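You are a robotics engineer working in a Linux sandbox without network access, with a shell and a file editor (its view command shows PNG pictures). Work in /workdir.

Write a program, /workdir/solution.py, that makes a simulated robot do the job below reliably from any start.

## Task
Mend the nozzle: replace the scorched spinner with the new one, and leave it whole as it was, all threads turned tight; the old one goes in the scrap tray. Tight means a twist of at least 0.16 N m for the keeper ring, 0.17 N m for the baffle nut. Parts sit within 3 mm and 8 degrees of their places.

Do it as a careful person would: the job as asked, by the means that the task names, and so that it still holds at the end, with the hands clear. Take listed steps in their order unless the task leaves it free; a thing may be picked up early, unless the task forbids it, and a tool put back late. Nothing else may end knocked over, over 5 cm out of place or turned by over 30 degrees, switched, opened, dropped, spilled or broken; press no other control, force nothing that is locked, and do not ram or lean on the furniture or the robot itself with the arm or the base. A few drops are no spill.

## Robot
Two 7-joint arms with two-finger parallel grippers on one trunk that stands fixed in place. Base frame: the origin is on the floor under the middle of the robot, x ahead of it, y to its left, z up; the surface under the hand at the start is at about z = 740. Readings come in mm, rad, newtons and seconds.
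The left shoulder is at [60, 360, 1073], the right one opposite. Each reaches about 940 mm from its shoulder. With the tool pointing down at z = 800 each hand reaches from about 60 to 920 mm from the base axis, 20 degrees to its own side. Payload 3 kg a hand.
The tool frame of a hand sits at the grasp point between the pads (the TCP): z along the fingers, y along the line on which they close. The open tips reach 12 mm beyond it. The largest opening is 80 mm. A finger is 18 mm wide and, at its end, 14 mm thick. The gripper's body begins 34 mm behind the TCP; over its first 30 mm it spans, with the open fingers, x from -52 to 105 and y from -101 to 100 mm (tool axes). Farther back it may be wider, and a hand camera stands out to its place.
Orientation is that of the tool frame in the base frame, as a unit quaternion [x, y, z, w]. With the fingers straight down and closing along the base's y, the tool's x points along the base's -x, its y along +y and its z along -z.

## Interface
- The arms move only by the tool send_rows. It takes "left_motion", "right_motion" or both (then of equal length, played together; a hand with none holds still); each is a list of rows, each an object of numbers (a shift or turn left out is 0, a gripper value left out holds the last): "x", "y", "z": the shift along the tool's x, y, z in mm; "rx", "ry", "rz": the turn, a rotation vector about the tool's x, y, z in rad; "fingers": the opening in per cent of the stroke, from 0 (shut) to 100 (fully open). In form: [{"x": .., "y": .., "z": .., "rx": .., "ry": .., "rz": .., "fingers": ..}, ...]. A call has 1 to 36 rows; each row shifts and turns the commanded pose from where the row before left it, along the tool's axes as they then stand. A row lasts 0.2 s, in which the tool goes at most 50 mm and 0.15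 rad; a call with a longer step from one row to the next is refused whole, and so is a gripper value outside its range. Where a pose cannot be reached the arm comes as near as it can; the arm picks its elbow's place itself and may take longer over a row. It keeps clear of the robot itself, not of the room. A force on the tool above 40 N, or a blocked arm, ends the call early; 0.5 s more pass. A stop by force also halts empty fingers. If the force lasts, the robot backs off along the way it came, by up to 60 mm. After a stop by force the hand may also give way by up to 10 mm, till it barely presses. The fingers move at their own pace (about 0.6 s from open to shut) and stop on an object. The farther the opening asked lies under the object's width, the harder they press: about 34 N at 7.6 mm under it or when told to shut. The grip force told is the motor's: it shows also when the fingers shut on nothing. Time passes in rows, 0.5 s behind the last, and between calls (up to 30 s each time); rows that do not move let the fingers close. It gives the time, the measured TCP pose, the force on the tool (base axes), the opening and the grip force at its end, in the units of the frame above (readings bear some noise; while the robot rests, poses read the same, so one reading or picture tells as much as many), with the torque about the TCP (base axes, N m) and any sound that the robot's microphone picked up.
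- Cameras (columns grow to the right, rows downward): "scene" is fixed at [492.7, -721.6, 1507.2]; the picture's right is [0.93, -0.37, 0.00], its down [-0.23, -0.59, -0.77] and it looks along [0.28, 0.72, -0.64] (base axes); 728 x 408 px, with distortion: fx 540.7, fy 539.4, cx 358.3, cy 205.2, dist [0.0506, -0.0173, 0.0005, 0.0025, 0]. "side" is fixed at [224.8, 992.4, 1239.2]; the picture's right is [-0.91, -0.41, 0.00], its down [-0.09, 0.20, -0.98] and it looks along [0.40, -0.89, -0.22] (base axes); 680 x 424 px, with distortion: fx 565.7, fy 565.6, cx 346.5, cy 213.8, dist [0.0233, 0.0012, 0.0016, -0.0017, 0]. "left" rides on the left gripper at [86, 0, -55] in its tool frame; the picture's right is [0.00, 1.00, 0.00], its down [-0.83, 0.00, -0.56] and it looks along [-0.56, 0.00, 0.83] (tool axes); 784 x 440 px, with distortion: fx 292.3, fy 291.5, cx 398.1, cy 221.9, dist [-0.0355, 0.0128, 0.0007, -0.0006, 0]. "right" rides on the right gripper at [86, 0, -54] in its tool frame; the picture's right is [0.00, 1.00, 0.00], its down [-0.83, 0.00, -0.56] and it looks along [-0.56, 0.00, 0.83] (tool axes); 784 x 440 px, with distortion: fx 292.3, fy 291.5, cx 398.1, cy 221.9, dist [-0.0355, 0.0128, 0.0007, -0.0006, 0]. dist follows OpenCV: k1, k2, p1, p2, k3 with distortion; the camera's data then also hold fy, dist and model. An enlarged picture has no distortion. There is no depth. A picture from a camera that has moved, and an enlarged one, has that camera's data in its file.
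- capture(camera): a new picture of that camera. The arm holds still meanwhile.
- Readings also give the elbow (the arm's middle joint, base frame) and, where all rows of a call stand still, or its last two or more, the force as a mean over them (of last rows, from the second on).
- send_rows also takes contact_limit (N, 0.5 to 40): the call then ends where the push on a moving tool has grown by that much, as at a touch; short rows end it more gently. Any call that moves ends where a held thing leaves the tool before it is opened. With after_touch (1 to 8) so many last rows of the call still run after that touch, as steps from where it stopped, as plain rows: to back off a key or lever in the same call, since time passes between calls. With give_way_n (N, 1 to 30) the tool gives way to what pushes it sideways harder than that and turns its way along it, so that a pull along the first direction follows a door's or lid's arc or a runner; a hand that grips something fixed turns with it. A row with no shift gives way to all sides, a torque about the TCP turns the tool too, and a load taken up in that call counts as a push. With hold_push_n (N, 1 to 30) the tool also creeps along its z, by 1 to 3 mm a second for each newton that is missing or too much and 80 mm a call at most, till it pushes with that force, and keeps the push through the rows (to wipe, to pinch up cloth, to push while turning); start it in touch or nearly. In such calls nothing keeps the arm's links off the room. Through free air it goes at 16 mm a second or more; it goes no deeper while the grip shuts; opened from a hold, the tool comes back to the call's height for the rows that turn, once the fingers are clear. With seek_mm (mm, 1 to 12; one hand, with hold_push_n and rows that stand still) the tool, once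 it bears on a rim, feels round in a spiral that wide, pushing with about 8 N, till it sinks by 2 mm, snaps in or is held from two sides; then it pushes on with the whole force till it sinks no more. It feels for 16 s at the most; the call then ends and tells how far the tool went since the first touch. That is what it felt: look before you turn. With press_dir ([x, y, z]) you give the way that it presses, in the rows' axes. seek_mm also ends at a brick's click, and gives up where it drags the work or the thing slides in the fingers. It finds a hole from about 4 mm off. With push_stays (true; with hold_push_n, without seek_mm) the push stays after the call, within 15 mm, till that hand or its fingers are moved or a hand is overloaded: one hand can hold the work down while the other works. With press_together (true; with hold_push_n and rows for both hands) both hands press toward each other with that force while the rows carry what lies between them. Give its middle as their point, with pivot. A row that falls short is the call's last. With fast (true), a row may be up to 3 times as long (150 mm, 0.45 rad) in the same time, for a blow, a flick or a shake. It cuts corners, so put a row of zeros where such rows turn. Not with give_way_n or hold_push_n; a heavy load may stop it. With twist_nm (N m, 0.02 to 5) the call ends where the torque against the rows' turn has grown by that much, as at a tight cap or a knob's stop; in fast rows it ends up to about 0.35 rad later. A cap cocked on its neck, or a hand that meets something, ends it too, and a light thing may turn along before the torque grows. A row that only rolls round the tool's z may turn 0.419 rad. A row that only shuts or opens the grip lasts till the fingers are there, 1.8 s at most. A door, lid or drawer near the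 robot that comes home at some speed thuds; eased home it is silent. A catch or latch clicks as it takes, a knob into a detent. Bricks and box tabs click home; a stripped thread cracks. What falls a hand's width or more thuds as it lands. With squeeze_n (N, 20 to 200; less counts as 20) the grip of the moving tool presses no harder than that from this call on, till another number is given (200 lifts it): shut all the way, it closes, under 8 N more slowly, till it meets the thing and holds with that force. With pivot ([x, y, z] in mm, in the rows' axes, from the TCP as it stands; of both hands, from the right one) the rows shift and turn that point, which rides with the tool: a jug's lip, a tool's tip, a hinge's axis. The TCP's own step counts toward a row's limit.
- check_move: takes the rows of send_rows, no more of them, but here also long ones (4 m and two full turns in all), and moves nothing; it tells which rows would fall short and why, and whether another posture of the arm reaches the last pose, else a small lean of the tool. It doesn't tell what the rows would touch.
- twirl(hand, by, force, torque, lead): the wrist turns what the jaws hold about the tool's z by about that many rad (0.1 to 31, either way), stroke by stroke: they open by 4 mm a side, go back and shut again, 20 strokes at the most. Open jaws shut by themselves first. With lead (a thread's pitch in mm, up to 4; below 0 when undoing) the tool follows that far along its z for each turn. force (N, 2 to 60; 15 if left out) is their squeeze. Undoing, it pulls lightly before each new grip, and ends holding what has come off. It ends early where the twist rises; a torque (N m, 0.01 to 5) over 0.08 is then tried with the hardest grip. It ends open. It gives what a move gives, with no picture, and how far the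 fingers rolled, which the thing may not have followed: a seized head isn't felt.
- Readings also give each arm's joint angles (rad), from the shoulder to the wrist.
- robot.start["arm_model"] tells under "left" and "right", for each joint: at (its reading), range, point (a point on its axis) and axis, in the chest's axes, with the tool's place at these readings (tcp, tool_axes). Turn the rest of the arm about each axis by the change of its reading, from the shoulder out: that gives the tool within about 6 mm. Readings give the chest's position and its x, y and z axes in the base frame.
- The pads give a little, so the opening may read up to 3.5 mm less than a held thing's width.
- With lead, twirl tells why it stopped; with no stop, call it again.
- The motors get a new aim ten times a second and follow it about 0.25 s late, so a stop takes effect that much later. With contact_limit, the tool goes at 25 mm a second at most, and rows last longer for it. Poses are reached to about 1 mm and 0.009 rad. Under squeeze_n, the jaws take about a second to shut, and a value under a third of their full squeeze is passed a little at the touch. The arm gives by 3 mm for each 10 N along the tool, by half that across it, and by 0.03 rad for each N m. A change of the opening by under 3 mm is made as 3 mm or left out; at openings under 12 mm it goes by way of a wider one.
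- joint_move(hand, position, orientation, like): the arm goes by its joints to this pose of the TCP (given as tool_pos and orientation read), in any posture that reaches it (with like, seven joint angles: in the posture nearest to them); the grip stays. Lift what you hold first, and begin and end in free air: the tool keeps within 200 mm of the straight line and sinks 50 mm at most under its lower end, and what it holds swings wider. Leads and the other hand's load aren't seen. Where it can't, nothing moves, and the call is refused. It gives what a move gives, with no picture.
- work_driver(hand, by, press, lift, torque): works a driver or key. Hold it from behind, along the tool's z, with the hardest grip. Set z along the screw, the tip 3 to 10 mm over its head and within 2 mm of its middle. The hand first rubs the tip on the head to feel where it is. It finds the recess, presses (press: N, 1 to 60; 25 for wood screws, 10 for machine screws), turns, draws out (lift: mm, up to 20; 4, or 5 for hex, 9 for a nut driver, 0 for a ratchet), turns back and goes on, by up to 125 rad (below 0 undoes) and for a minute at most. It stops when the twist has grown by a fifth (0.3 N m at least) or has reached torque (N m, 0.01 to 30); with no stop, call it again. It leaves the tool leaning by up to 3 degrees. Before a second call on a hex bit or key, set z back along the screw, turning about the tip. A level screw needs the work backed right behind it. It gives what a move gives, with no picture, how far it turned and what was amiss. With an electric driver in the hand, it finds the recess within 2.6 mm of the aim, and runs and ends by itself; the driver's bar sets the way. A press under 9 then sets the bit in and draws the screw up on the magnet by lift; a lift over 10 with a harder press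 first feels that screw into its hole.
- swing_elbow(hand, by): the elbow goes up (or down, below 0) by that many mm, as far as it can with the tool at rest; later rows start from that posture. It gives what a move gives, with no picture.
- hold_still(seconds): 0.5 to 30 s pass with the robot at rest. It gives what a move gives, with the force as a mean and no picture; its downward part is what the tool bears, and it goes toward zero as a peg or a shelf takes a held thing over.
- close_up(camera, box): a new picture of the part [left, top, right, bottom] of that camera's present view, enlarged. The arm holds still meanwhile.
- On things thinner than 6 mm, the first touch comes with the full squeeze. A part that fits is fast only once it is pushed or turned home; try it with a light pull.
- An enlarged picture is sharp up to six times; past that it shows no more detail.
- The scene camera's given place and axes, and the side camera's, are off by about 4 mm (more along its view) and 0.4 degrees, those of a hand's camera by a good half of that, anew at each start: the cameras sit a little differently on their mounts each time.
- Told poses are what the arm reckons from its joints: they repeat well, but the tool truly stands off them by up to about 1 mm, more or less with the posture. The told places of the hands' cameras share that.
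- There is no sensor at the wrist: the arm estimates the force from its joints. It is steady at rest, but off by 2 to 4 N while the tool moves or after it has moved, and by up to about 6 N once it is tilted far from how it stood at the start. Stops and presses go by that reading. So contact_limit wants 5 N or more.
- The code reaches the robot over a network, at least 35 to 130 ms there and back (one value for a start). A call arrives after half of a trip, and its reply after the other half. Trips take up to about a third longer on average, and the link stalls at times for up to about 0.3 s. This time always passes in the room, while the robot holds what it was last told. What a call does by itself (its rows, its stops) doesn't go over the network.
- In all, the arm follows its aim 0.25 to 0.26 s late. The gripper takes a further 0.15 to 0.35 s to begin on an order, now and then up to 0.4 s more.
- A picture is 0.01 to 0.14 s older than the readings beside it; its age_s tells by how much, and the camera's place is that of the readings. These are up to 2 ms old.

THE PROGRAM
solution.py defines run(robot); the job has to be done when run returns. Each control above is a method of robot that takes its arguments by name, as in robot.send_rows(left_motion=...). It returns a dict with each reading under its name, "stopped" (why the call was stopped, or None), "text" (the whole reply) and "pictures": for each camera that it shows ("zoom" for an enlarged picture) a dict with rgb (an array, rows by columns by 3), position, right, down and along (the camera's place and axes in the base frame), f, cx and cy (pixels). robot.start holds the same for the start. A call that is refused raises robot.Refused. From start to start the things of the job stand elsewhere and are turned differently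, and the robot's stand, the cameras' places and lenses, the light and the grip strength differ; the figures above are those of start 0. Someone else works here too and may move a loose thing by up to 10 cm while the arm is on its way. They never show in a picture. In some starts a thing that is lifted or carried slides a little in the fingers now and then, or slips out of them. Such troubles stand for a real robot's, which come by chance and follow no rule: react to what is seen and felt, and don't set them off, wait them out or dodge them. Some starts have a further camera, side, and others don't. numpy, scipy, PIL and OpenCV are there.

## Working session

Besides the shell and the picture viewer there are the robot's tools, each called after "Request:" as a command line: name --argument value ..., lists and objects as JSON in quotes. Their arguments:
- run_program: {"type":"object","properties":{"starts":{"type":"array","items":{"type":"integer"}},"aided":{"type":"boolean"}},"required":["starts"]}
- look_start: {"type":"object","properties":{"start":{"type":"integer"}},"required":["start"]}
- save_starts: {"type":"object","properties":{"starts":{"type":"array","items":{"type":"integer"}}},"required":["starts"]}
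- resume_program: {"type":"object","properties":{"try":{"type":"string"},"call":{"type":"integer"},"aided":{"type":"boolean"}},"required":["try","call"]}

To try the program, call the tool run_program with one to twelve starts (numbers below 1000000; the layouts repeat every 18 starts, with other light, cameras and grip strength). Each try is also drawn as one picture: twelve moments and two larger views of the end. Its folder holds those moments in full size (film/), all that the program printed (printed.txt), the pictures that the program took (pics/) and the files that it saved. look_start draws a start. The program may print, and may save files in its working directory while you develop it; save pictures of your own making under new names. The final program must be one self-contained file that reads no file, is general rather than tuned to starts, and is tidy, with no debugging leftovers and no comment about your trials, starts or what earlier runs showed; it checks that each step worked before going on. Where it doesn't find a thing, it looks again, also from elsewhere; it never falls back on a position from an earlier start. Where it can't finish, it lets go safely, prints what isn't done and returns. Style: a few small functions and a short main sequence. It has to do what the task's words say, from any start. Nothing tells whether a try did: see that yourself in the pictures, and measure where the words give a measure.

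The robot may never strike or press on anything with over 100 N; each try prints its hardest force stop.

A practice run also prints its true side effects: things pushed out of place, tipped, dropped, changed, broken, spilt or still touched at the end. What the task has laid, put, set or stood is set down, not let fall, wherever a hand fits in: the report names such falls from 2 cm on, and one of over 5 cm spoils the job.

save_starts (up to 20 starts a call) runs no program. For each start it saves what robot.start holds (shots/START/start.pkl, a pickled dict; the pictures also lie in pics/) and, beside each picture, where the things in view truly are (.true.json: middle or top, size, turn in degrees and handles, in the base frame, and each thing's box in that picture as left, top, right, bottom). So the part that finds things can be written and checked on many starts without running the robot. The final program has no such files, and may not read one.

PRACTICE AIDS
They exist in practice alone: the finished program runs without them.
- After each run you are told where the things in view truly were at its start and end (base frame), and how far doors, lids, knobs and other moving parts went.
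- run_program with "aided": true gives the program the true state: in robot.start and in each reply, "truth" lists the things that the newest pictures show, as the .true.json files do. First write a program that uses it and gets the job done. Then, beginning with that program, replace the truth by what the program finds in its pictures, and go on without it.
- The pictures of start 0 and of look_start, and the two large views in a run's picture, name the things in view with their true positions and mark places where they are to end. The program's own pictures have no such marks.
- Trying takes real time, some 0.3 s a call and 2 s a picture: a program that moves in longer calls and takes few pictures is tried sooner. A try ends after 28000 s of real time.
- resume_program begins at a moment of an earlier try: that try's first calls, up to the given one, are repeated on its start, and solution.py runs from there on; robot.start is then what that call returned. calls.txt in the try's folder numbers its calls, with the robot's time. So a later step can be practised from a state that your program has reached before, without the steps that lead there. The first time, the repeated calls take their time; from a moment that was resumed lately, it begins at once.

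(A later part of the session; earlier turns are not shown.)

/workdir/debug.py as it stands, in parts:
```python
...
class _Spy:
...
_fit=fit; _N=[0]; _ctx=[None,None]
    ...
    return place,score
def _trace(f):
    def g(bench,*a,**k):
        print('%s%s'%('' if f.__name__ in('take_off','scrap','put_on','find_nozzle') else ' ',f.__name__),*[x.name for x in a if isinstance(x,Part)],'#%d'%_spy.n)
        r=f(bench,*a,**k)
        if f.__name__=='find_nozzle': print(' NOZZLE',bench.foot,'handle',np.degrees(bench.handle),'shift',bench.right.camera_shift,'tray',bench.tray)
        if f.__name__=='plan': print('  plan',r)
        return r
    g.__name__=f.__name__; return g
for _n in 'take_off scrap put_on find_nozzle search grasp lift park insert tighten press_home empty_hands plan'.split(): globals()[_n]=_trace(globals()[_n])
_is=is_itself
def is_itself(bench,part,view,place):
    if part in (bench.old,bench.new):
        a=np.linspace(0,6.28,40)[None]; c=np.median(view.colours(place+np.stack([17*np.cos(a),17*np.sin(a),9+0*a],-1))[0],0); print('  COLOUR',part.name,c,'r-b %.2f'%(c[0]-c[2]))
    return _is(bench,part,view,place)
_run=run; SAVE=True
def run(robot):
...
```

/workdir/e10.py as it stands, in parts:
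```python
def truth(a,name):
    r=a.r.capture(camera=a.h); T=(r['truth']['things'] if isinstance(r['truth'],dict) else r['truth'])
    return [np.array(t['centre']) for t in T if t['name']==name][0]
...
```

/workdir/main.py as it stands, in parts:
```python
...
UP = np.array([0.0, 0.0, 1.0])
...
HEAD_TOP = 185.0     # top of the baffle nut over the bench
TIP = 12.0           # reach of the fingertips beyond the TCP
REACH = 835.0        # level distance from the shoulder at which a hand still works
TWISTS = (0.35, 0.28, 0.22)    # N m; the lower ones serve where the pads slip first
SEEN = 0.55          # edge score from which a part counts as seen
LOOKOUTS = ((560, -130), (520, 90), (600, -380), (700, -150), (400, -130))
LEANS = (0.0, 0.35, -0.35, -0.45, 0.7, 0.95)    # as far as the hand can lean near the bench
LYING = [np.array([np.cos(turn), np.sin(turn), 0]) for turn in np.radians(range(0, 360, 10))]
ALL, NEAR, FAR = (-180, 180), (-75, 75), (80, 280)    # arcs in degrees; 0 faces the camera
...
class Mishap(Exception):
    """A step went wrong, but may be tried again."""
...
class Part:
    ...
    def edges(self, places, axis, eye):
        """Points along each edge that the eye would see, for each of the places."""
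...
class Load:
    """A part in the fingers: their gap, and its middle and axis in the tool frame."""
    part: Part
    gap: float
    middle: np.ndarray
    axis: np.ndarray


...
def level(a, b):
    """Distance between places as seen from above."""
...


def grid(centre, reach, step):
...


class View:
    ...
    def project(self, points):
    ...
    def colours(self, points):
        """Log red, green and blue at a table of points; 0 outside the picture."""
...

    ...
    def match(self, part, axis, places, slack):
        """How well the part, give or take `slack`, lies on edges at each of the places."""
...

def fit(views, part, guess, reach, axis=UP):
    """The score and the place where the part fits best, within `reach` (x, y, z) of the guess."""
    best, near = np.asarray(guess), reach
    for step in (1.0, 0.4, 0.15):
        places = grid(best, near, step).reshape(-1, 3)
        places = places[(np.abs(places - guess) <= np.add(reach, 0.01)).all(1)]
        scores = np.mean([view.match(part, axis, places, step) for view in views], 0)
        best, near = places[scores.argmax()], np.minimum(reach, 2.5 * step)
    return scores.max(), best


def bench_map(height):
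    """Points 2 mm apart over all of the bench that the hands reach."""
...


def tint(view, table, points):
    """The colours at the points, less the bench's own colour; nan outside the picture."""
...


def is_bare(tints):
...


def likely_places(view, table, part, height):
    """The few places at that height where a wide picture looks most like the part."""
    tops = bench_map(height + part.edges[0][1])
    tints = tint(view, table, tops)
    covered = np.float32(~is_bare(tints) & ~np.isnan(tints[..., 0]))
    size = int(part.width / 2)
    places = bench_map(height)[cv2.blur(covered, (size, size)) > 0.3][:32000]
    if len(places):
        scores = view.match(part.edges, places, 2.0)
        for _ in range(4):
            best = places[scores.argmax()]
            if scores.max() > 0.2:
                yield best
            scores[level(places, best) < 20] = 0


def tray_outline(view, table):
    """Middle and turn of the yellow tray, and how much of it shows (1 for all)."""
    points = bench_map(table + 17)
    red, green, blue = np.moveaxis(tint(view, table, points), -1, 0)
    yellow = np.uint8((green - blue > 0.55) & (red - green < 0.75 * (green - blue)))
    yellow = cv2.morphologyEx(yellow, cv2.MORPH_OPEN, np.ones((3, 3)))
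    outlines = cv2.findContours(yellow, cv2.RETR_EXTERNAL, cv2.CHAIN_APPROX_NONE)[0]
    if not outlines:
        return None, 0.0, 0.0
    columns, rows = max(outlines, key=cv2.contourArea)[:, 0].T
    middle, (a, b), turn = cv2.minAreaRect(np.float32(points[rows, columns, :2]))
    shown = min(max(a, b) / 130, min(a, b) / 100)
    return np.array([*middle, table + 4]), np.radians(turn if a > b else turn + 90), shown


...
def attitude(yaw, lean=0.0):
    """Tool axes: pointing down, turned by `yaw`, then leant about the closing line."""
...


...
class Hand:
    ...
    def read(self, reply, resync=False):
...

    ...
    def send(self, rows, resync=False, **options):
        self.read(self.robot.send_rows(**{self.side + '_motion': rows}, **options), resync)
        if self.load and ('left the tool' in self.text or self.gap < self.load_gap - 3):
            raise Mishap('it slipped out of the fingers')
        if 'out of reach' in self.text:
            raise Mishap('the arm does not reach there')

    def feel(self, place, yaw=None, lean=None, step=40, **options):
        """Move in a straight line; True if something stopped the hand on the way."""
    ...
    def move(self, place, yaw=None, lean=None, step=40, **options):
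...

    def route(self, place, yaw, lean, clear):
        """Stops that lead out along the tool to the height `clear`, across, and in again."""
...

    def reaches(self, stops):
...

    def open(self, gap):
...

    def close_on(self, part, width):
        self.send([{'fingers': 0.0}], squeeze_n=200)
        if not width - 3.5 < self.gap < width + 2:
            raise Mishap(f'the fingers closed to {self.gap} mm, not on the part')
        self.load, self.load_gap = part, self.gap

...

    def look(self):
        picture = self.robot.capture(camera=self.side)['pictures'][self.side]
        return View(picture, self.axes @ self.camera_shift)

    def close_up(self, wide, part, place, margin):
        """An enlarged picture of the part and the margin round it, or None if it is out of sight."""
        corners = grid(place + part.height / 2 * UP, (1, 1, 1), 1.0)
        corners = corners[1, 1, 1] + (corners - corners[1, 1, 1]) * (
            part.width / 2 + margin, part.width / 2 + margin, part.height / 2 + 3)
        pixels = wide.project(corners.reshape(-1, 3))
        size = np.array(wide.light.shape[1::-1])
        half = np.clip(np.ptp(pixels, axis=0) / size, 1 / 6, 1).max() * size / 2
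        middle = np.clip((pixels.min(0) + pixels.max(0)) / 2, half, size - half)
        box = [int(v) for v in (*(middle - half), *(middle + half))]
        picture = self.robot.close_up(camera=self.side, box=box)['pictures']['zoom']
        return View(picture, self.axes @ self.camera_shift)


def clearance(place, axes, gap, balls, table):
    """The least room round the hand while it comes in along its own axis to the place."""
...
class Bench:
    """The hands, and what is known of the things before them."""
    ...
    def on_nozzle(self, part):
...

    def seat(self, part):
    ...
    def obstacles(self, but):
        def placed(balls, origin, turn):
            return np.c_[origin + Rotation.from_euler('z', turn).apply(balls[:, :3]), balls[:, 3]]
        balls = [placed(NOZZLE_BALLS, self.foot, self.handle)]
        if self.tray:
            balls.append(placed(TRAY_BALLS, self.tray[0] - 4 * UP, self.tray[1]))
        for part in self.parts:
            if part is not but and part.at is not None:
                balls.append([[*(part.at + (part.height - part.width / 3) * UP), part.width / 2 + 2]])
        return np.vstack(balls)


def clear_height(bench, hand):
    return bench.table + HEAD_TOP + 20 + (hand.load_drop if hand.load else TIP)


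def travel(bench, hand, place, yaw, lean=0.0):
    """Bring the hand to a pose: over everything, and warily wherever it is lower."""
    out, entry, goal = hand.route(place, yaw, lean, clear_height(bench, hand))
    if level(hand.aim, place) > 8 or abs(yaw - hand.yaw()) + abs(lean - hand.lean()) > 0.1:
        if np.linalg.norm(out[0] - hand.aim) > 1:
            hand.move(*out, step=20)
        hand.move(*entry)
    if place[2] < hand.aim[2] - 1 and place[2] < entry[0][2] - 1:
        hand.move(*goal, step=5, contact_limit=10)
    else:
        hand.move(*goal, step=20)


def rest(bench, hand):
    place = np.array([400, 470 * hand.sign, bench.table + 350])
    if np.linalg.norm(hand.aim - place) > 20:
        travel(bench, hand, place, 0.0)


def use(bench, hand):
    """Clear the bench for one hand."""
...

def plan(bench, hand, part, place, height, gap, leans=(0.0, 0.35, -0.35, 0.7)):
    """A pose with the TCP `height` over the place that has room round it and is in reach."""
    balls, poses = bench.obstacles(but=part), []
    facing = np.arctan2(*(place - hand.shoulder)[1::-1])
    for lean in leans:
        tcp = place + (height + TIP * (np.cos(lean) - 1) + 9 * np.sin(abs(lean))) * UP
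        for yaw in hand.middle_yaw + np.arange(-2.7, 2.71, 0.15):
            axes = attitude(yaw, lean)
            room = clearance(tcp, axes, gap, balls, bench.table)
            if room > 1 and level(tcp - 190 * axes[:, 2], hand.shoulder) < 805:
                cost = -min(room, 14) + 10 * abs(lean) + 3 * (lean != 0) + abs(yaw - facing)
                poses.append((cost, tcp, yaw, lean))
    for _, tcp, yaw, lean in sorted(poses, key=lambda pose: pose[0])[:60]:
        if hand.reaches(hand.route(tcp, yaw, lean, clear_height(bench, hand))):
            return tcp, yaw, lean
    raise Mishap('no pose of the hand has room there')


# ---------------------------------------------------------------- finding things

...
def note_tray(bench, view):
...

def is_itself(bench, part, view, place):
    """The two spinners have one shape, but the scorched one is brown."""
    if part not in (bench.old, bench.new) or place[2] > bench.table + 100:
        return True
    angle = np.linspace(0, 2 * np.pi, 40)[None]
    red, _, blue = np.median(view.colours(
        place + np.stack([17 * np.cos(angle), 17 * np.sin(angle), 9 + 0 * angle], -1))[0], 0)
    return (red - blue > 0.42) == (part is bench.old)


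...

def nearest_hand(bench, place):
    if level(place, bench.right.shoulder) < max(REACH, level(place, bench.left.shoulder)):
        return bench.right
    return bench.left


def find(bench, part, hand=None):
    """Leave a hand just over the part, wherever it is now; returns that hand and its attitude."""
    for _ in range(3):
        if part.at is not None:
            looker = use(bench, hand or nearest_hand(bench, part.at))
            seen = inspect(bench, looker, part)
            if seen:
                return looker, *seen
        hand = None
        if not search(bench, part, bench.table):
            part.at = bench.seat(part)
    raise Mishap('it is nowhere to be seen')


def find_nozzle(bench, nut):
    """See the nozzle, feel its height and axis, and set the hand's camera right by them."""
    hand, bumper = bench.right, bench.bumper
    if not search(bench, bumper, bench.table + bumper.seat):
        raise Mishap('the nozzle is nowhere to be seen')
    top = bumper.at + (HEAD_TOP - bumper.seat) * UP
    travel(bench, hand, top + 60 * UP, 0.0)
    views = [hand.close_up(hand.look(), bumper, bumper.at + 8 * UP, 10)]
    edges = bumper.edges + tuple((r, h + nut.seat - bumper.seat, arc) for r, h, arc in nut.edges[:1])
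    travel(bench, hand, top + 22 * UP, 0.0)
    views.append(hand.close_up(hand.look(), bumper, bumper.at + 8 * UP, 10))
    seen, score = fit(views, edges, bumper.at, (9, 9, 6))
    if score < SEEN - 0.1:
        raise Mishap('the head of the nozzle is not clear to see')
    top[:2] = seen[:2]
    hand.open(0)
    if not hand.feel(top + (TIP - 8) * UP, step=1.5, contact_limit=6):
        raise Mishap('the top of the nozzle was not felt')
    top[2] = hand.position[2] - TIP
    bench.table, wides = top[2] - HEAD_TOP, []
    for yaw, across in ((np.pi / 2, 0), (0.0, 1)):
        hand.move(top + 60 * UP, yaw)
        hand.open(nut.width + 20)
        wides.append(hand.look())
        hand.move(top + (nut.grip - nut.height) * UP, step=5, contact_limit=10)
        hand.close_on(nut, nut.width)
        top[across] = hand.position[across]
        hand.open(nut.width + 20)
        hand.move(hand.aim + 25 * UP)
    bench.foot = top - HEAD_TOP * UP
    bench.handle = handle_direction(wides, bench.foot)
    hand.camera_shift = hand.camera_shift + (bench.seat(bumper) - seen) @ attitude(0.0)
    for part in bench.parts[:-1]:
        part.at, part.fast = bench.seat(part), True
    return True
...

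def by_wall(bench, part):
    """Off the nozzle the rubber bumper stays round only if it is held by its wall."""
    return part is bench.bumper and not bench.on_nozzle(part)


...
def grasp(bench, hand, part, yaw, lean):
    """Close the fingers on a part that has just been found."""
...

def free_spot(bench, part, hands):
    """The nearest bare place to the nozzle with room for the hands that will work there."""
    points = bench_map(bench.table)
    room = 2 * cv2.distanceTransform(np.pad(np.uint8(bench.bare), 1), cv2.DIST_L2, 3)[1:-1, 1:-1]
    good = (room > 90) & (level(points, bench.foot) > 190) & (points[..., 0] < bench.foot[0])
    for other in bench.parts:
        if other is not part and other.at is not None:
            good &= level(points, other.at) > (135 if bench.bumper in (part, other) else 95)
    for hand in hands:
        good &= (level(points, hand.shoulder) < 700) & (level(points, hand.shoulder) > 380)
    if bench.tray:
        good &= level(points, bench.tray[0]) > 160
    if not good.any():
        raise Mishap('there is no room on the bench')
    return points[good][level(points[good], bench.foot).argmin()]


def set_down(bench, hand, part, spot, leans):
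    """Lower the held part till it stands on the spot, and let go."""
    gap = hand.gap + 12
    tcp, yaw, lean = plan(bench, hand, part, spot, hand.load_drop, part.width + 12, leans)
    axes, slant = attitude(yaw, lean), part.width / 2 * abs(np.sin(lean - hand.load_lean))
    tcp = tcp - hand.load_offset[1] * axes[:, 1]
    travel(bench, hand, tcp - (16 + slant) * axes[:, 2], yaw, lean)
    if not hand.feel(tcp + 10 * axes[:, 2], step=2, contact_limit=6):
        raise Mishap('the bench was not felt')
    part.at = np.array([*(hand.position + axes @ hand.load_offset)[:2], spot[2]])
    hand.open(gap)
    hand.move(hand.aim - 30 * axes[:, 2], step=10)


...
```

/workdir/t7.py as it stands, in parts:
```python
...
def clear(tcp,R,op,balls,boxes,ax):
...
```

```bash
cd /workdir && python3 - <<'EOF'
s=open('main.py').read()
def rep(a,b,n=1):
    global s
    assert s.count(a)>=1,a
    s=s.replace(a,b) if n==0 else s.replace(a,b,n)
def between(a,b,new):
    global s
    i=s.index(a); j=s.index(b,i) if b else len(s); s=s[:i]+new+s[j:]
rep("LEANS = (0.0, 0.35, -0.35, -0.45, 0.7, 0.95) ","LEANS = (-0.45, -0.35, -0.2, 0.0, 0.35, 0.7, 0.95) ")
rep('''    """A part in the fingers: their gap, and its middle and axis in the tool frame."""
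    part: Part
    gap: float
''','''    """A part in the fingers: its width there, their gap, and its middle and axis in the tool frame."""
    part: Part
    width: float
    gap: float
''')
between("def likely_places","def tray_outline",'''def likely_places(view, table, part, height):
    """Where a wide picture looks most like the upright part, then its spots of about that size."""
    places = bench_map(height)
    tints = tint(view, table, places + part.middle(UP))
    covered = np.float32(~is_bare(tints) & ~np.isnan(tints[..., 0]))
    trials = places[cv2.blur(covered, (int(part.width / 2),) * 2) > 0.3][:32000]
    scores = view.match(part, UP, trials, 2.0) if len(trials) else np.zeros(1)
    for _ in range(4):
        if scores.max() > 0.3:
            best = trials[scores.argmax()]
            yield best
            scores[level(trials, best) < 20] = 0
    _, _, boxes, middles = cv2.connectedComponentsWithStats(np.uint8(~is_bare(tints)))
    for box, (column, row) in zip(boxes, middles.astype(int)):
        if 0.1 < 4 * box[4] / part.width ** 2 and 2 * max(box[2:4]) < 2.2 * part.width:
            yield places[row, column]


''')
between("        if self.load and ('left the tool'","        if 'out of reach' in self.text:\n            raise",'''        if self.load and ('left the tool' in self.text or self.gap < self.load.gap - 3):
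            self.load.part.at, self.load = None, None
            raise Mishap('it slipped out of the fingers')
''')
between("    def close_on(","    def look(",'''    def close(self, width, give=3.5):
        self.send([{'fingers': 0.0}], squeeze_n=200)
        if not width - give < self.gap < width + 2:
            raise Mishap(f'the fingers closed to {self.gap} mm, not on the part')

    def twirl(self, **options):
        """Returns how far the fingers rolled."""
        reply = self.robot.twirl(hand=self.side, force=30, **options)
        self.read(reply, resync=True)
        return reply.get('fingers rolled', 0.0)

''')
rep('''        """An enlarged picture of the part and the margin round it, or None if it is out of sight."""
        corners = grid(place + part.height / 2 * UP, (1, 1, 1), 1.0)
        corners = corners[1, 1, 1] + (corners - corners[1, 1, 1]) * (
            part.width / 2 + margin, part.width / 2 + margin, part.height / 2 + 3)
        pixels = wide.project(corners.reshape(-1, 3))
''','''        """An enlarged picture of the part and the margin round it."""
        corners = grid(0, (1, 1, 1), 1.0).reshape(-1, 3)
        pixels = wide.project(place + part.middle(UP) + corners * (part.width / 2 + np.array(margin)))
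''')
rep("balls.append([[*(part.at + (part.height - part.width / 3) * UP), part.width / 2 + 2]])",
    "top = part.at + 2 * part.middle(part.axis)\n                balls.append([[*(top - part.width / 3 * UP), part.width / 2 + 2]])")
between("def clear_height","def rest",'''def clear_height(bench, hand):
    hanging = hand.load.middle[2] + hand.load.part.width / 2 if hand.load else 0
    return bench.table + HEAD_TOP + 15 + max(TIP, hanging)


def travel(bench, hand, place, yaw, lean=0.0):
    """Bring the hand to a pose: over everything, and warily where it may meet something."""
    out, entry, goal = hand.route(place, yaw, lean, clear_height(bench, hand))
    aside = np.linalg.norm(((place - hand.aim) @ hand.aim_axes)[:2])
    if aside > 8 or abs(yaw - hand.yaw()) + abs(lean - hand.lean()) > 0.1:
        if np.linalg.norm(out[0] - hand.aim) > 1:
            hand.move(*out, step=20)
        hand.move(*entry)
    if place[2] < min(hand.aim[2], entry[0][2]) - 1:
        hand.move(*goal, step=5, contact_limit=10)
    elif np.linalg.norm(place - hand.aim) > 2:
        hand.move(*goal, step=20)


''')
between("def plan(","# ---------------------------------------------------------------- finding things",'''def attitudes(hand):
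    for lean in LEANS:
        for yaw in hand.middle_yaw + np.arange(-2.7, 2.71, 0.15):
            yield yaw, lean, attitude(yaw, lean)


def choose(bench, hand, part, poses):
    """Of the poses (cost, TCP, yaw, lean), the best one that has room round it and is in reach."""
    balls, rated = bench.obstacles(but=part), []
    for cost, tcp, yaw, lean in poses:
        axes, facing = attitude(yaw, lean), np.arctan2(*(tcp - hand.shoulder)[1::-1])
        room = clearance(tcp, axes, part.width + 16, balls, bench.table)
        if room > 1 and level(tcp - 190 * axes[:, 2], hand.shoulder) < 805:
            cost += 10 * abs(lean) + 3 * (lean != 0) + abs(yaw - facing) - min(room, 14)
            rated.append((cost, (tcp, yaw, lean)))
    for _, pose in sorted(rated, key=lambda entry: entry[0])[:60]:
        if hand.reaches(hand.route(*pose, clear_height(bench, hand))):
            return pose
    raise Mishap('no pose of the hand has room there')


def by_wall(bench, part, lean):
    """Off the nozzle the rubber bumper stays round only if it is held by its wall."""
    return part is bench.bumper and part.axis[2] == 1 and lean == 0 and not bench.on_nozzle(part)


def plan_grip(bench, hand, part):
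    """A grip across the part's axis; for a fallen part, one that lets the hand right it."""
    if bench.on_nozzle(part):
        return np.array([*bench.foot[:2], part.at[2] + part.grip]), 0.0, 0.0
    back, poses = part.grip - part.height / 2 if part.axis[2] == 1 else 8, []
    for yaw, lean, axes in attitudes(hand):
        tcp = part.at + part.middle(part.axis) - back * axes[:, 2]
        tcp[2] = max(tcp[2], bench.table + 2 + TIP * np.cos(lean) + 9 * np.sin(abs(lean)))
        if by_wall(bench, part, lean):
            tcp = part.at + (part.height + 1) * UP + (part.width - WALL) / 2 * axes[:, 1]
        if abs(part.axis @ axes[:, 1]) < 0.08:
            righted = max(attitude(0, later)[2] @ (part.axis @ axes) for later in LEANS)
            poses.append((-100 * righted, tcp, yaw, lean))
    return choose(bench, hand, part, poses)


def plan_release(bench, hand, spot):
    """A pose in which the held part rests on the spot, as upright as it can."""
    load, poses = hand.load, []
    for yaw, lean, axes in attitudes(hand):
        axis = axes @ load.axis
        poses.append((-1000 * axis[2], spot + load.part.middle(axis) - axes @ load.middle, yaw, lean))
    return choose(bench, hand, load.part, poses)


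''')
rep("TIP = 12.0 ","WALL = 9.0           # of the bumper, at its lip\nTIP = 12.0 ")
between("def is_itself","def nearest_hand",'''def is_itself(bench, part, view, place, axis):
    """The two spinners have one shape, but the scorched one is brown."""
    if part not in (bench.old, bench.new) or place[2] > bench.table + 100:
        return True
    ring = replace(part, top=((19, 9, ALL),), under=((19, 16, ALL),))
    red, _, blue = np.median(view.colours(next(ring.edges(place[None], axis, view.eye)))[0], 0)
    return (red - blue > 0.42) == (part is bench.old)


def recognise(bench, hand, wide, part, guess, reach):
    """Look closely within reach of the guess; if the part is there, note where and how it lies."""
    view, axes = hand.close_up(wide, part, guess, reach), [UP]
    if guess[2] < bench.table + 50:
        places = grid(guess, reach, 2.0).reshape(-1, 3)
        axes += [-UP] * bool(part.under)
        axes.append(max(LYING, key=lambda axis: view.match(part, axis, places, 2.0).max()))
    score, place, axis = max(((*fit([view], part, guess, reach, axis), axis) for axis in axes),
                             key=lambda result: result[0])
    if score > SEEN and is_itself(bench, part, view, place, axis):
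        part.at, part.axis = place, axis
        return True
    return False


def search(bench, part, height):
    """Look all over the bench for a part that rests at that height; True if it was found."""
    taken = [other.at for other in bench.parts if other is not part and other.at is not None]
    return any(recognise(bench, bench.right, wide, part, guess, (12, 12, 0))
               for wide in survey(bench) for guess in likely_places(wide, bench.table, part, height)
               if all(level(guess, place) > 15 for place in taken))


def inspect(bench, hand, part):
    """Look for the part from just over its last place; True if it is there."""
    if bench.on_nozzle(part):
        rise = 8 + part.height / 5
        guess, reach = bench.seat(part) + (rise - 3) * UP, (0.4, 0.6, rise)
        travel(bench, hand, bench.seat(part) + (part.height + 55) * UP, 0.0)
    else:
        tcp, yaw, lean = plan_grip(bench, hand, part)
        guess, reach = part.at, (14, 14, 0)
        travel(bench, hand, tcp - 55 * attitude(yaw, lean)[:, 2], yaw, lean)
    return recognise(bench, hand, hand.look(), part, guess, reach)


''')
between("def find(bench","def find_nozzle",'''def find(bench, part, hand=None):
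    """Measure the part, wherever it is now, and return the hand that is left over it."""
    for _ in range(3):
        if part.at is not None:
            hand = use(bench, hand or nearest_hand(bench, part.at))
            if inspect(bench, hand, part):
                return hand
        hand = None
        if not search(bench, part, bench.table):
            part.at, part.axis = bench.seat(part), UP
    raise Mishap('it is nowhere to be seen')


''')
between("    views = [hand.close_up(hand.look(), bumper","    if score < SEEN - 0.1",'''    views = [hand.close_up(hand.look(), bumper, bumper.at, 10)]
    travel(bench, hand, top + 22 * UP, 0.0)
    views.append(hand.close_up(hand.look(), bumper, bumper.at, 10))
    bore = nut.top[0][0], HEAD_TOP - bumper.seat, ALL
    score, seen = fit(views, replace(bumper, top=(*bumper.top, bore)), bumper.at, (9, 9, 6))
''')
rep("        hand.close_on(nut, nut.width)\n","        hand.close(nut.width)\n")
between("def by_wall(bench, part):","def free_spot",'''def grasp(bench, hand, part):
    """Close the fingers on a part that has just been found."""
    tcp, yaw, lean = plan_grip(bench, hand, part)
    axes, wall = attitude(yaw, lean), by_wall(bench, part, lean)
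    width = WALL if wall else part.width
    hand.open(width + 15)
    travel(bench, hand, tcp - 25 * axes[:, 2], yaw, lean)
    hand.move(tcp, yaw, lean, step=4, contact_limit=8)
    hand.close(width, give=width / 2 if part is bench.bumper else 3.5)
    middle = np.array([*bench.foot[:2], part.at[2]]) if bench.on_nozzle(part) else part.at
    middle = (middle + part.middle(part.axis) - hand.position) @ axes
    middle[1] = -(part.width - WALL) / 2 - 0.8 if wall else 0
    hand.load = Load(part, width, hand.gap, middle, part.axis @ axes)


def turn_left(part, rise):
    """The turn that moves a threaded part by `rise`, and a little more."""
    return min(31, 4 + 2 * np.pi * max(rise, 0) / part.pitch)


def unscrew(bench, hand, part):
    """Turn the gripped part up its thread until it follows a light pull."""
    free = bench.seat(part) + (part.grip + part.thread) * UP
    rise, load, hand.load = free[2] - part.at[2] - part.grip, hand.load, None
    for _ in range(8):
        rise += hand.twirl(by=-turn_left(part, rise), lead=-part.pitch) * part.pitch / (2 * np.pi)
        if 'come off' not in hand.text:
            hand.open(part.width + 12)
            hand.move(free - max(rise, 0) * UP, lean=0.0, step=5, contact_limit=10)
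            if rise > 0.3:
                continue
            hand.close(part.width)
            if hand.feel(hand.aim + 9 * UP, step=1, contact_limit=12):
                hand.open(part.width + 12)
                hand.move(free, lean=0.0, step=5, contact_limit=10)
                continue
        hand.load = replace(load, gap=hand.gap)
        return
    raise Mishap('it does not come off its thread')


def lift(bench, hand, part):
    """Take the gripped part off the nozzle, or off the bench."""
    if bench.on_nozzle(part):
        if part.pitch:
            unscrew(bench, hand, part)
        part.fast = False
        hand.move(np.array([*hand.aim[:2], clear_height(bench, hand)]), step=5, contact_limit=30)
    else:
        hand.move(hand.aim - 20 * hand.aim_axes[:, 2], step=10)


''')
between("def set_down(",None,'''def set_down(bench, hand, spot):
    """Lower the held part till it rests on the spot, and let go."""
    tcp, yaw, lean = plan_release(bench, hand, spot)
    axes, load = attitude(yaw, lean), hand.load
    travel(bench, hand, tcp - 16 * axes[:, 2], yaw, lean)
    if not hand.feel(tcp - 10 * UP, step=2, contact_limit=6):
        raise Mishap('the bench was not felt')
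    axis = axes @ load.axis
    load.part.at = np.array([*(hand.position + axes @ load.middle)[:2], spot[2]])
    load.part.axis = UP if axis[2] > 0.6 else max(LYING, key=axis.dot)
    hand.open(load.width + 12)
    hand.move(hand.aim - 30 * axes[:, 2], step=10)


def park(bench, hand, also=None):
    set_down(bench, hand, free_spot(bench, hand.load.part, {hand, also or bench.right}))


def insert(bench, hand, part):
    """Lower the held part over the nozzle's axis as far as it goes, and let go."""
    offset = attitude(0.0) @ hand.load.middle - part.middle(UP)
    travel(bench, hand, bench.foot + (HEAD_TOP + 20) * UP - offset, 0.0)
    guess = hand.position + offset
    score, place = fit([hand.close_up(hand.look(), part, guess, 6)], part, guess, (9, 3, 9))
    if score < SEEN - 0.2:
        raise Mishap('it does not sit well in the fingers')
    if score > SEEN and np.linalg.norm(place - guess) > 1.5:
        offset = place - hand.position
    end = bench.seat(part) + part.thread * UP - offset
    if part is bench.bumper:
        end[2] = bench.table + HEAD_TOP + TIP + 2
    hand.move(bench.foot + (HEAD_TOP + 8) * UP - offset, step=5)
    hand.feel(end - (part is not bench.bumper) * 3 * UP, step=2, contact_limit=6)
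    if hand.position[2] > end[2] + 1.8:
        hand.send([{}] * 3, resync=True, hold_push_n=8, seek_mm=5)
    if hand.position[2] > end[2] + 4:
        hand.move(hand.aim + 10 * UP, step=5)
        raise Mishap('it does not go over the stem')
    part.at, part.fast = bench.seat(part), False
    hand.open(hand.gap + 12)


def tighten(bench, hand, part):
    """Turn the gripped part down its thread until the twist asked for is felt twice."""
    home = bench.seat(part) + part.grip * UP
    rise, firm, idle, hand.load = part.at[2] - bench.seat(part)[2], 0, 0, None
    while firm < 2:
        if idle == len(TWISTS):
            raise Mishap('it does not turn tight')
        rolled = hand.twirl(by=turn_left(part, rise), lead=part.pitch, torque=TWISTS[idle])
        firm = firm + 1 if 'torque asked for' in hand.text else 0
        idle += not firm and (rise <= 0 or rolled < 1)
        rise -= rolled * part.pitch / (2 * np.pi)
        hand.move(home + max(rise, 0) * UP, lean=0.0, step=5, contact_limit=10)
    part.fast = True


def press_home(bench, hand, part):
    """Push the gripped bumper down until it snaps onto its seat."""
    firm = hand.feel(hand.aim - 16 * UP, step=1, contact_limit=24)
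    part.fast = firm or 'snap' in hand.text
    hand.open(80)


def empty_hands(bench):
    """After a mishap: set down what is still held, and lift the hands clear."""
    for hand in (bench.right, bench.left):
        if hand.load and hand.load.part.fast:
            hand.open(hand.load.width + 12)
        elif hand.load:
            park(bench, hand)
        if hand.aim[2] < clear_height(bench, hand):
            hand.open(max(hand.gap + 6, 20))
            hand.move(*hand.route(hand.aim, 0.0, 0.0, clear_height(bench, hand))[0], step=10)


# ---------------------------------------------------------------- the job

def take_off(bench, part):
    hand = find(bench, part)
    if not bench.on_nozzle(part):
        return True
    grasp(bench, hand, part)
    lift(bench, hand, part)
    park(bench, hand)


def scrap(bench, part):
    if not bench.tray and not any(bench.tray for _ in survey(bench)):
        raise Mishap('the tray is nowhere to be seen')
    bringer = nearest_hand(bench, bench.tray[0])
    near = part.at is not None and level(part.at, bringer.shoulder) < 780
    hand = find(bench, part, bringer if near and not bench.on_nozzle(part) else None)
    if level(part.at, bench.tray[0]) < 50:
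        return True
    grasp(bench, hand, part)
    lift(bench, hand, part)
    if hand is not bringer:
        return park(bench, hand, also=bringer)
    toward = np.arctan2(*(bench.tray[0] - hand.shoulder)[1::-1])
    lookout = bench.tray[0] - 90 * np.array([np.cos(toward), np.sin(toward), 0])
    travel(bench, hand, np.array([*lookout[:2], clear_height(bench, hand)]), toward)
    if not note_tray(bench, hand.look()):
        bench.tray = None
        raise Mishap('the tray is not where it was')
    set_down(bench, hand, bench.tray[0])


def put_on(bench, part):
    hand = find(bench, part)
    if not bench.on_nozzle(part):
        grasp(bench, hand, part)
        lift(bench, hand, part)
        ready = hand is bench.right and hand.load.axis[2] < -0.999
        return insert(bench, hand, part) if ready else park(bench, hand)
    rise = part.at[2] - bench.seat(part)[2]
    if rise < 1.5 and (part.fast or not (part.pitch or part is bench.bumper)):
        return True
    grasp(bench, hand, part)
    if part is bench.bumper and rise < 5:
        press_home(bench, hand, part)
    elif part.pitch and not part.fast:
        tighten(bench, hand, part)
    else:
        lift(bench, hand, part)
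        park(bench, hand)


def until_done(step, bench, part):
    """Repeat a step until it finds nothing left to do, tidying up after each mishap."""
    mishaps, untidy = 0, False
    for _ in range(16):
        try:
            if untidy:
                empty_hands(bench)
            untidy = False
            if mishaps >= 6:
                break
            if step(bench, part):
                return True
        except (Mishap, bench.right.robot.Refused) as mishap:
            print(f'{part.name}: {mishap}')
            mishaps, untidy = mishaps + 1, True
    return False


def withdraw(bench, hand):
    rest(bench, hand)
    return True


def run(robot):
    bench = Bench(robot)
    head = [bench.bumper, bench.nut, bench.disc, bench.keeper]
    steps = [(find_nozzle, bench.nut), *((take_off, part) for part in head), (scrap, bench.old),
             *((put_on, part) for part in [bench.new, *head[::-1]])]
    while steps and until_done(steps[0][0], bench, steps[0][1]):
        steps.pop(0)
    for hand in (bench.right, bench.left):
        rest(bench, hand)
    for step, part in steps:
        print('Not done:', step.__name__.replace('_', ' '), '-', part.name)
''')
rep('''def withdraw(bench, hand):
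    rest(bench, hand)
    return True


''','')
rep("TWISTS = (0.35, 0.28, 0.22)    # N m;","TWISTS = (0.35, 0.35, 0.35, 0.28, 0.28, 0.22, 0.22)    # N m;")
open('main.py','w').write(s)

d=open('debug.py').read()
i=d.index("def fit(views"); j=d.index("def _trace")
d=d[:i]+'''def fit(views,part,guess,reach,axis=UP):
    score,place=_fit(views,part,guess,reach,axis); who=_sys._getframe(1).f_code.co_name
    if who=='<genexpr>': who=_sys._getframe(3).f_code.co_name.replace('<genexpr>','search')
    name=part.name; t=_spy.truth.get({'new spinner':'spinner'}.get(name,name))
    new=not _ctx[0] is views[-1]; _ctx[0]=views[-1]; _N[0]+=new
    tr=None if t is None else np.array(t['centre'])-part.middle(axis)
    if new: print('  FIT%d'%_N[0],who,name,place,'score %.2f'%score,'d_guess',place-guess,'' if t is None else 'err %s tilt %s yaw %s'%(place-tr,t['tilt'],t['yaw']))
    elif score>0.4: print('      alt',axis,place,'score %.2f'%score,'' if t is None else 'err %s'%(place-tr))
    if SAVE and new: _pk.dump(dict(views=[(v.camera,v.eye) for v in views],guess=guess,reach=reach,place=place,score=score,name=name,who=who,truth=t),open('fit%03d.pkl'%_N[0],'wb'))
    return score,place
'''+d[j:]
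d=d.replace("if f.__name__=='plan': print","if f.__name__=='choose': print").replace("empty_hands plan'","empty_hands choose'")
i=d.index("_is=is_itself"); j=d.index("_run=run")
d=d[:i]+'''_is=is_itself
def is_itself(bench,part,view,place,axis):
    if part in (bench.old,bench.new):
        ring=replace(part, top=((19, 9, ALL),), under=((19, 16, ALL),)); c=np.median(view.colours(next(ring.edges(place[None], axis, view.eye)))[0], 0); print('  COLOUR',part.name,c,'r-b %.2f'%(c[0]-c[2]))
    return _is(bench,part,view,place,axis)
'''+d[j:]
open('debug.py','w').write(d)
EOF
cat > h1.py <<'EOF'

def setup9(robot):
    global _spy
    _spy=_Spy(robot); b=Bench(_spy)
    b.foot=np.array([659.7,-189.7,740.3]); b.table=740.3; b.handle=np.radians(250); b.right.camera_shift=np.array([-0.05,2.65,-0.15]); b.tray=(np.array([812.96,45.59,744.]),2.05)
    for p,xy in zip(b.parts,[(515.8,-314.9),(629.3,-2.1),(628.5,-389.9),(531.8,0.3),(821.8,50.3),(567,-103)]): p.at=np.array([*xy,740.3])
    b.old.at[2]=744.3
    return b
def tr(name):
    return _spy.truth.get({'new spinner':'spinner'}.get(name,name))
def survey_save(b,tag):
    for k,w in enumerate(survey(b)):
        T=dict(_spy.truth); z={}
        for p in b.parts:
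            t=T.get({'new spinner':'spinner'}.get(p.name,p.name))
            if t and p is not b.old and t['tilt']>20:
                g=np.array([*t['centre'][:2],b.table]); v=b.right.close_up(w,p,g,(12,12,0)); z[p.name]=(v.camera,v.eye)
        _pk.dump(dict(wide=(w.camera,w.eye),zoom=z,truth=T),open('sv_%s%d.pkl'%(tag,k),'wb'))
def tip(b,p,fake_axis=None):
    """tip by about 80 degrees, whatever its pose; the pose is then read from the truth"""
    h=b.right; keep=p.axis
    inspect(b,h,p); p.axis=keep
    if fake_axis is not None: p.axis=fake_axis
    grasp(b,h,p); lift(b,h,p); park(b,h)
    h.move(h.aim-60*h.aim_axes[:,2]); h.look(); t=tr(p.name); print('TIPPED',p.name,t,p.axis)
    if t: p.at=np.array([*t['centre'][:2],b.table])
def run(robot):
    b=setup9(robot); use(b,b.right)
    for _ in zip(range(3),survey(b)): pass
    for p in (b.bumper,b.keeper,b.nut,b.new,b.disc):
        try: tip(b,p,-UP)
        except Mishap as m: print('MISHAP',m); empty_hands(b)
    survey_save(b,'side')
    for p in (b.bumper,b.keeper,b.nut,b.new,b.disc):
        try: inspect(b,b.right,p)
        except Mishap as m: print('MISHAP',m); empty_hands(b)
EOF
cat main.py debug.py h1.py > solution.py; python3 -c "import ast;ast.parse(open('solution.py').read())"; grep -n "^163\|^162\|^164" runs/018_start9/calls.txt | cut -c1-200; head -3 runs/018_start9/calls.txt | cut -c1-200; grep -n -B6 -A3 "^put_on new spinner #163" runs/018_start9/printed.txt | cut -c1-200; wc -l runs/018_start9/calls.txt
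```

```text
162:162 541.6 s capture
163:163 541.6 s close_up
164:164 543.9 s send_rows
1 2.6 s send_rows
2 3.3 s send_rows
3 5.3 s send_rows
187-  plan (array([822.55,  48.3 , 761.16]), np.float64(-2.4424906541753444e-15), -0.35)
188-    #159 534s send_ left_=9 [780.0, 48.3, 956.0] yaw -0.00 lean -0.20 F [0.2, 0.7, 0.3] gap 57.9 
189-    #160 535s send_ left_=2 [752.3, 49.2, 958.2] yaw 0.01 lean -0.35 F [-0.4, 0.8, -0.6] gap 57.9 
190-    #161 542s send_ left_=31 conta=10 [803.8, 48.4, 811.6] yaw -0.00 lean -0.35 F [-1.9, 0.1, 1.5] gap 57.9 
191-  FIT14 inspect scorched spinner [821.8  50.3 744.3] score 0.74 d_guess [-0.75  2.    0.  ] err [1.8 2.3 0.3] tilt 0 yaw 49.0
192-  COLOUR scorched spinner [4.24 3.94 3.59] r-b 0.65
193:put_on new spinner #163
194- search new spinner #163
195-    #164 544s send_ left_=8 [751.2, 48.7, 957.1] yaw -0.00 lean -0.35 F [-0.3, 0.7, 0.7] gap 57.9 
196-    #165 547s send_ left_=15 [399.1, 469.4, 1090.0] yaw -0.00 lean -0.00 F [0.2, 2.0, 0.2] gap 57.9 
378 runs/018_start9/calls.txt
```

Request:
resume_program --try "018_start9" --call 168 --aided true

```text
start 9: the program ran to its end; ended at 951 s after 253 calls; force stops 0; side effects: none; picture: runs/019_start9/film.png
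truly, at the start (base frame, mm): spinner middle [567.0, -103.0, 748.0], turned 20.0 degrees; baffle disc middle [660.0, -190.0, 909.0], turned -20.0 degrees; keeper ring middle [660.0, -190.0, 897.0], turned -20.0 degrees; baffle nut middle [660.0, -190.0, 919.0], turned -20.0 degrees; rubber bumper middle [660.0, -190.0, 883.0], turned -20.0 degrees; scrap top [814.0, 48.0, 744.0], turned -63.0 degrees; scrap tray middle [814.0, 48.0, 755.0], turned -63.0 degrees
truly, at the end (base frame, mm): spinner middle [652.0, -485.0, 764.0], turned -141.0 degrees; baffle disc middle [504.0, 92.0, 758.0], turned 4.0 degrees; keeper ring middle [536.0, -446.0, 759.0], turned -167.0 degrees; baffle nut middle [596.0, 79.0, 753.0], turned -123.0 degrees; rubber bumper middle [475.0, -190.0, 769.0], turned -4.0 degrees; scorched spinner middle [820.0, 48.0, 752.0], turned 49.0 degrees; scrap top [815.0, 48.0, 744.0], turned -63.0 degrees; scrap tray middle [815.0, 48.0, 755.0], turned -63.0 degrees
   #231 892s send_ right=7 [468.6, -277.4, 952.3] yaw 1.49 lean -0.45 F [0.0, 2.0, 0.4] gap 47.0 
    #232 897s send_ right=21 [516.0, -355.0, 952.0] yaw -1.35 lean -0.44 F [-0.8, 0.0, -0.3] gap 47.0 
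    #233 904s send_ right=31 conta=10 [530.3, -419.6, 815.0] yaw -1.35 lean -0.45 F [0.1, -1.0, 1.4] gap 47.0 
  FIT7 inspect keeper ring [ 539.95 -458.6   740.3 ] score 0.22 d_guess [  3.95 -12.6    0.  ] err [  3.95 -12.6  -11.2 ] tilt 90 yaw -167.0
      alt [-0.17  0.98  0.  ] [ 535.85 -449.15  740.3 ] score 0.66 err [-0.15 -3.15  0.3 ]
 choose baffle nut #235
  plan (array([593.99,  80.87, 760.31]), np.float64(-0.7500000000000007), -0.35)
    #237 908s send_ right=8 [515.4, -355.1, 951.1] yaw -1.35 lean -0.45 F [0.8, -0.3, 0.4] gap 47.0 
    #238 911s send_ right=13 [542.2, 128.9, 950.7] yaw -0.75 lean -0.35 F [-1.8, 0.3, 0.7] gap 47.0 
    #239 917s send_ right=30 conta=10 [580.2, 93.5, 810.7] yaw -0.75 lean -0.35 F [-2.8, 0.2, 1.1] gap 47.0 
  FIT8 inspect baffle nut [608.45  65.85 740.3 ] score 0.31 d_guess [ 12.45 -13.15   0.  ] err [ 12.45 -13.15  -6.7 ] tilt 90 yaw -123.0
      alt [-0.87  0.5   0.  ] [597.   77.6 740.3] score 0.61 err [ 1.  -1.4 -0.2]
 choose new spinner #241
  plan (array([ 654.19, -487.71,  771.  ]), np.float64(2.2499999999999973), -0.45)
    #243 922s send_ right=8 [542.8, 129.0, 951.9] yaw -0.75 lean -0.35 F [-1.7, 0.3, 0.9] gap 47.0 
    #244 927s send_ right=23 [711.5, -555.8, 952.2] yaw 2.26 lean -0.45 F [0.9, -0.1, 1.0] gap 47.0 
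    #245 933s send_ right=30 conta=10 [670.4, -505.5, 820.3] yaw 2.25 lean -0.45 F [2.1, 0.8, -0.4] gap 47.0 
  FIT9 inspect new spinner [ 639.85 -472.25  740.3 ] score 0.35 d_guess [-12.15  12.75   0.  ] err [-12.15  12.75 -15.7 ] tilt 90 yaw -141.0
      alt [-0.64  0.77  0.  ] [ 649.75 -484.6   740.3 ] score 0.66 err [-2.25  0.4  -0.2 ]
  COLOUR new spinner [4.77 4.69 4.56] r-b 0.21
 choose baffle disc #247
  plan (array([503.75,  95.47, 765.  ]), np.float64(-1.5000000000000002), -0.45)
    #249 938s send_ right=8 [711.8, -554.5, 952.1] yaw 2.25 lean -0.45 F [1.2, -0.3, 0.3] gap 47.0 
    #250 944s send_ right=28 [498.7, 187.3, 953.6] yaw -1.50 lean -0.45 F [-1.1, -0.9, -1.4] gap 47.0 
    #251 951s send_ right=31 conta=10 [504.8, 119.2, 813.5] yaw -1.50 lean -0.45 F [-0.1, -0.7, 0.6] gap 47.0 
  FIT10 inspect baffle disc [507.6 105.  740.3] score 0.16 d_guess [ 3.6 13.   0. ] err [  3.6  13.  -13.7] tilt 90 yaw 4.0
      alt [0. 1. 0.] [503.75  90.45 740.3 ] score 0.66 err [-0.25 -1.55 -0.2 ]
```

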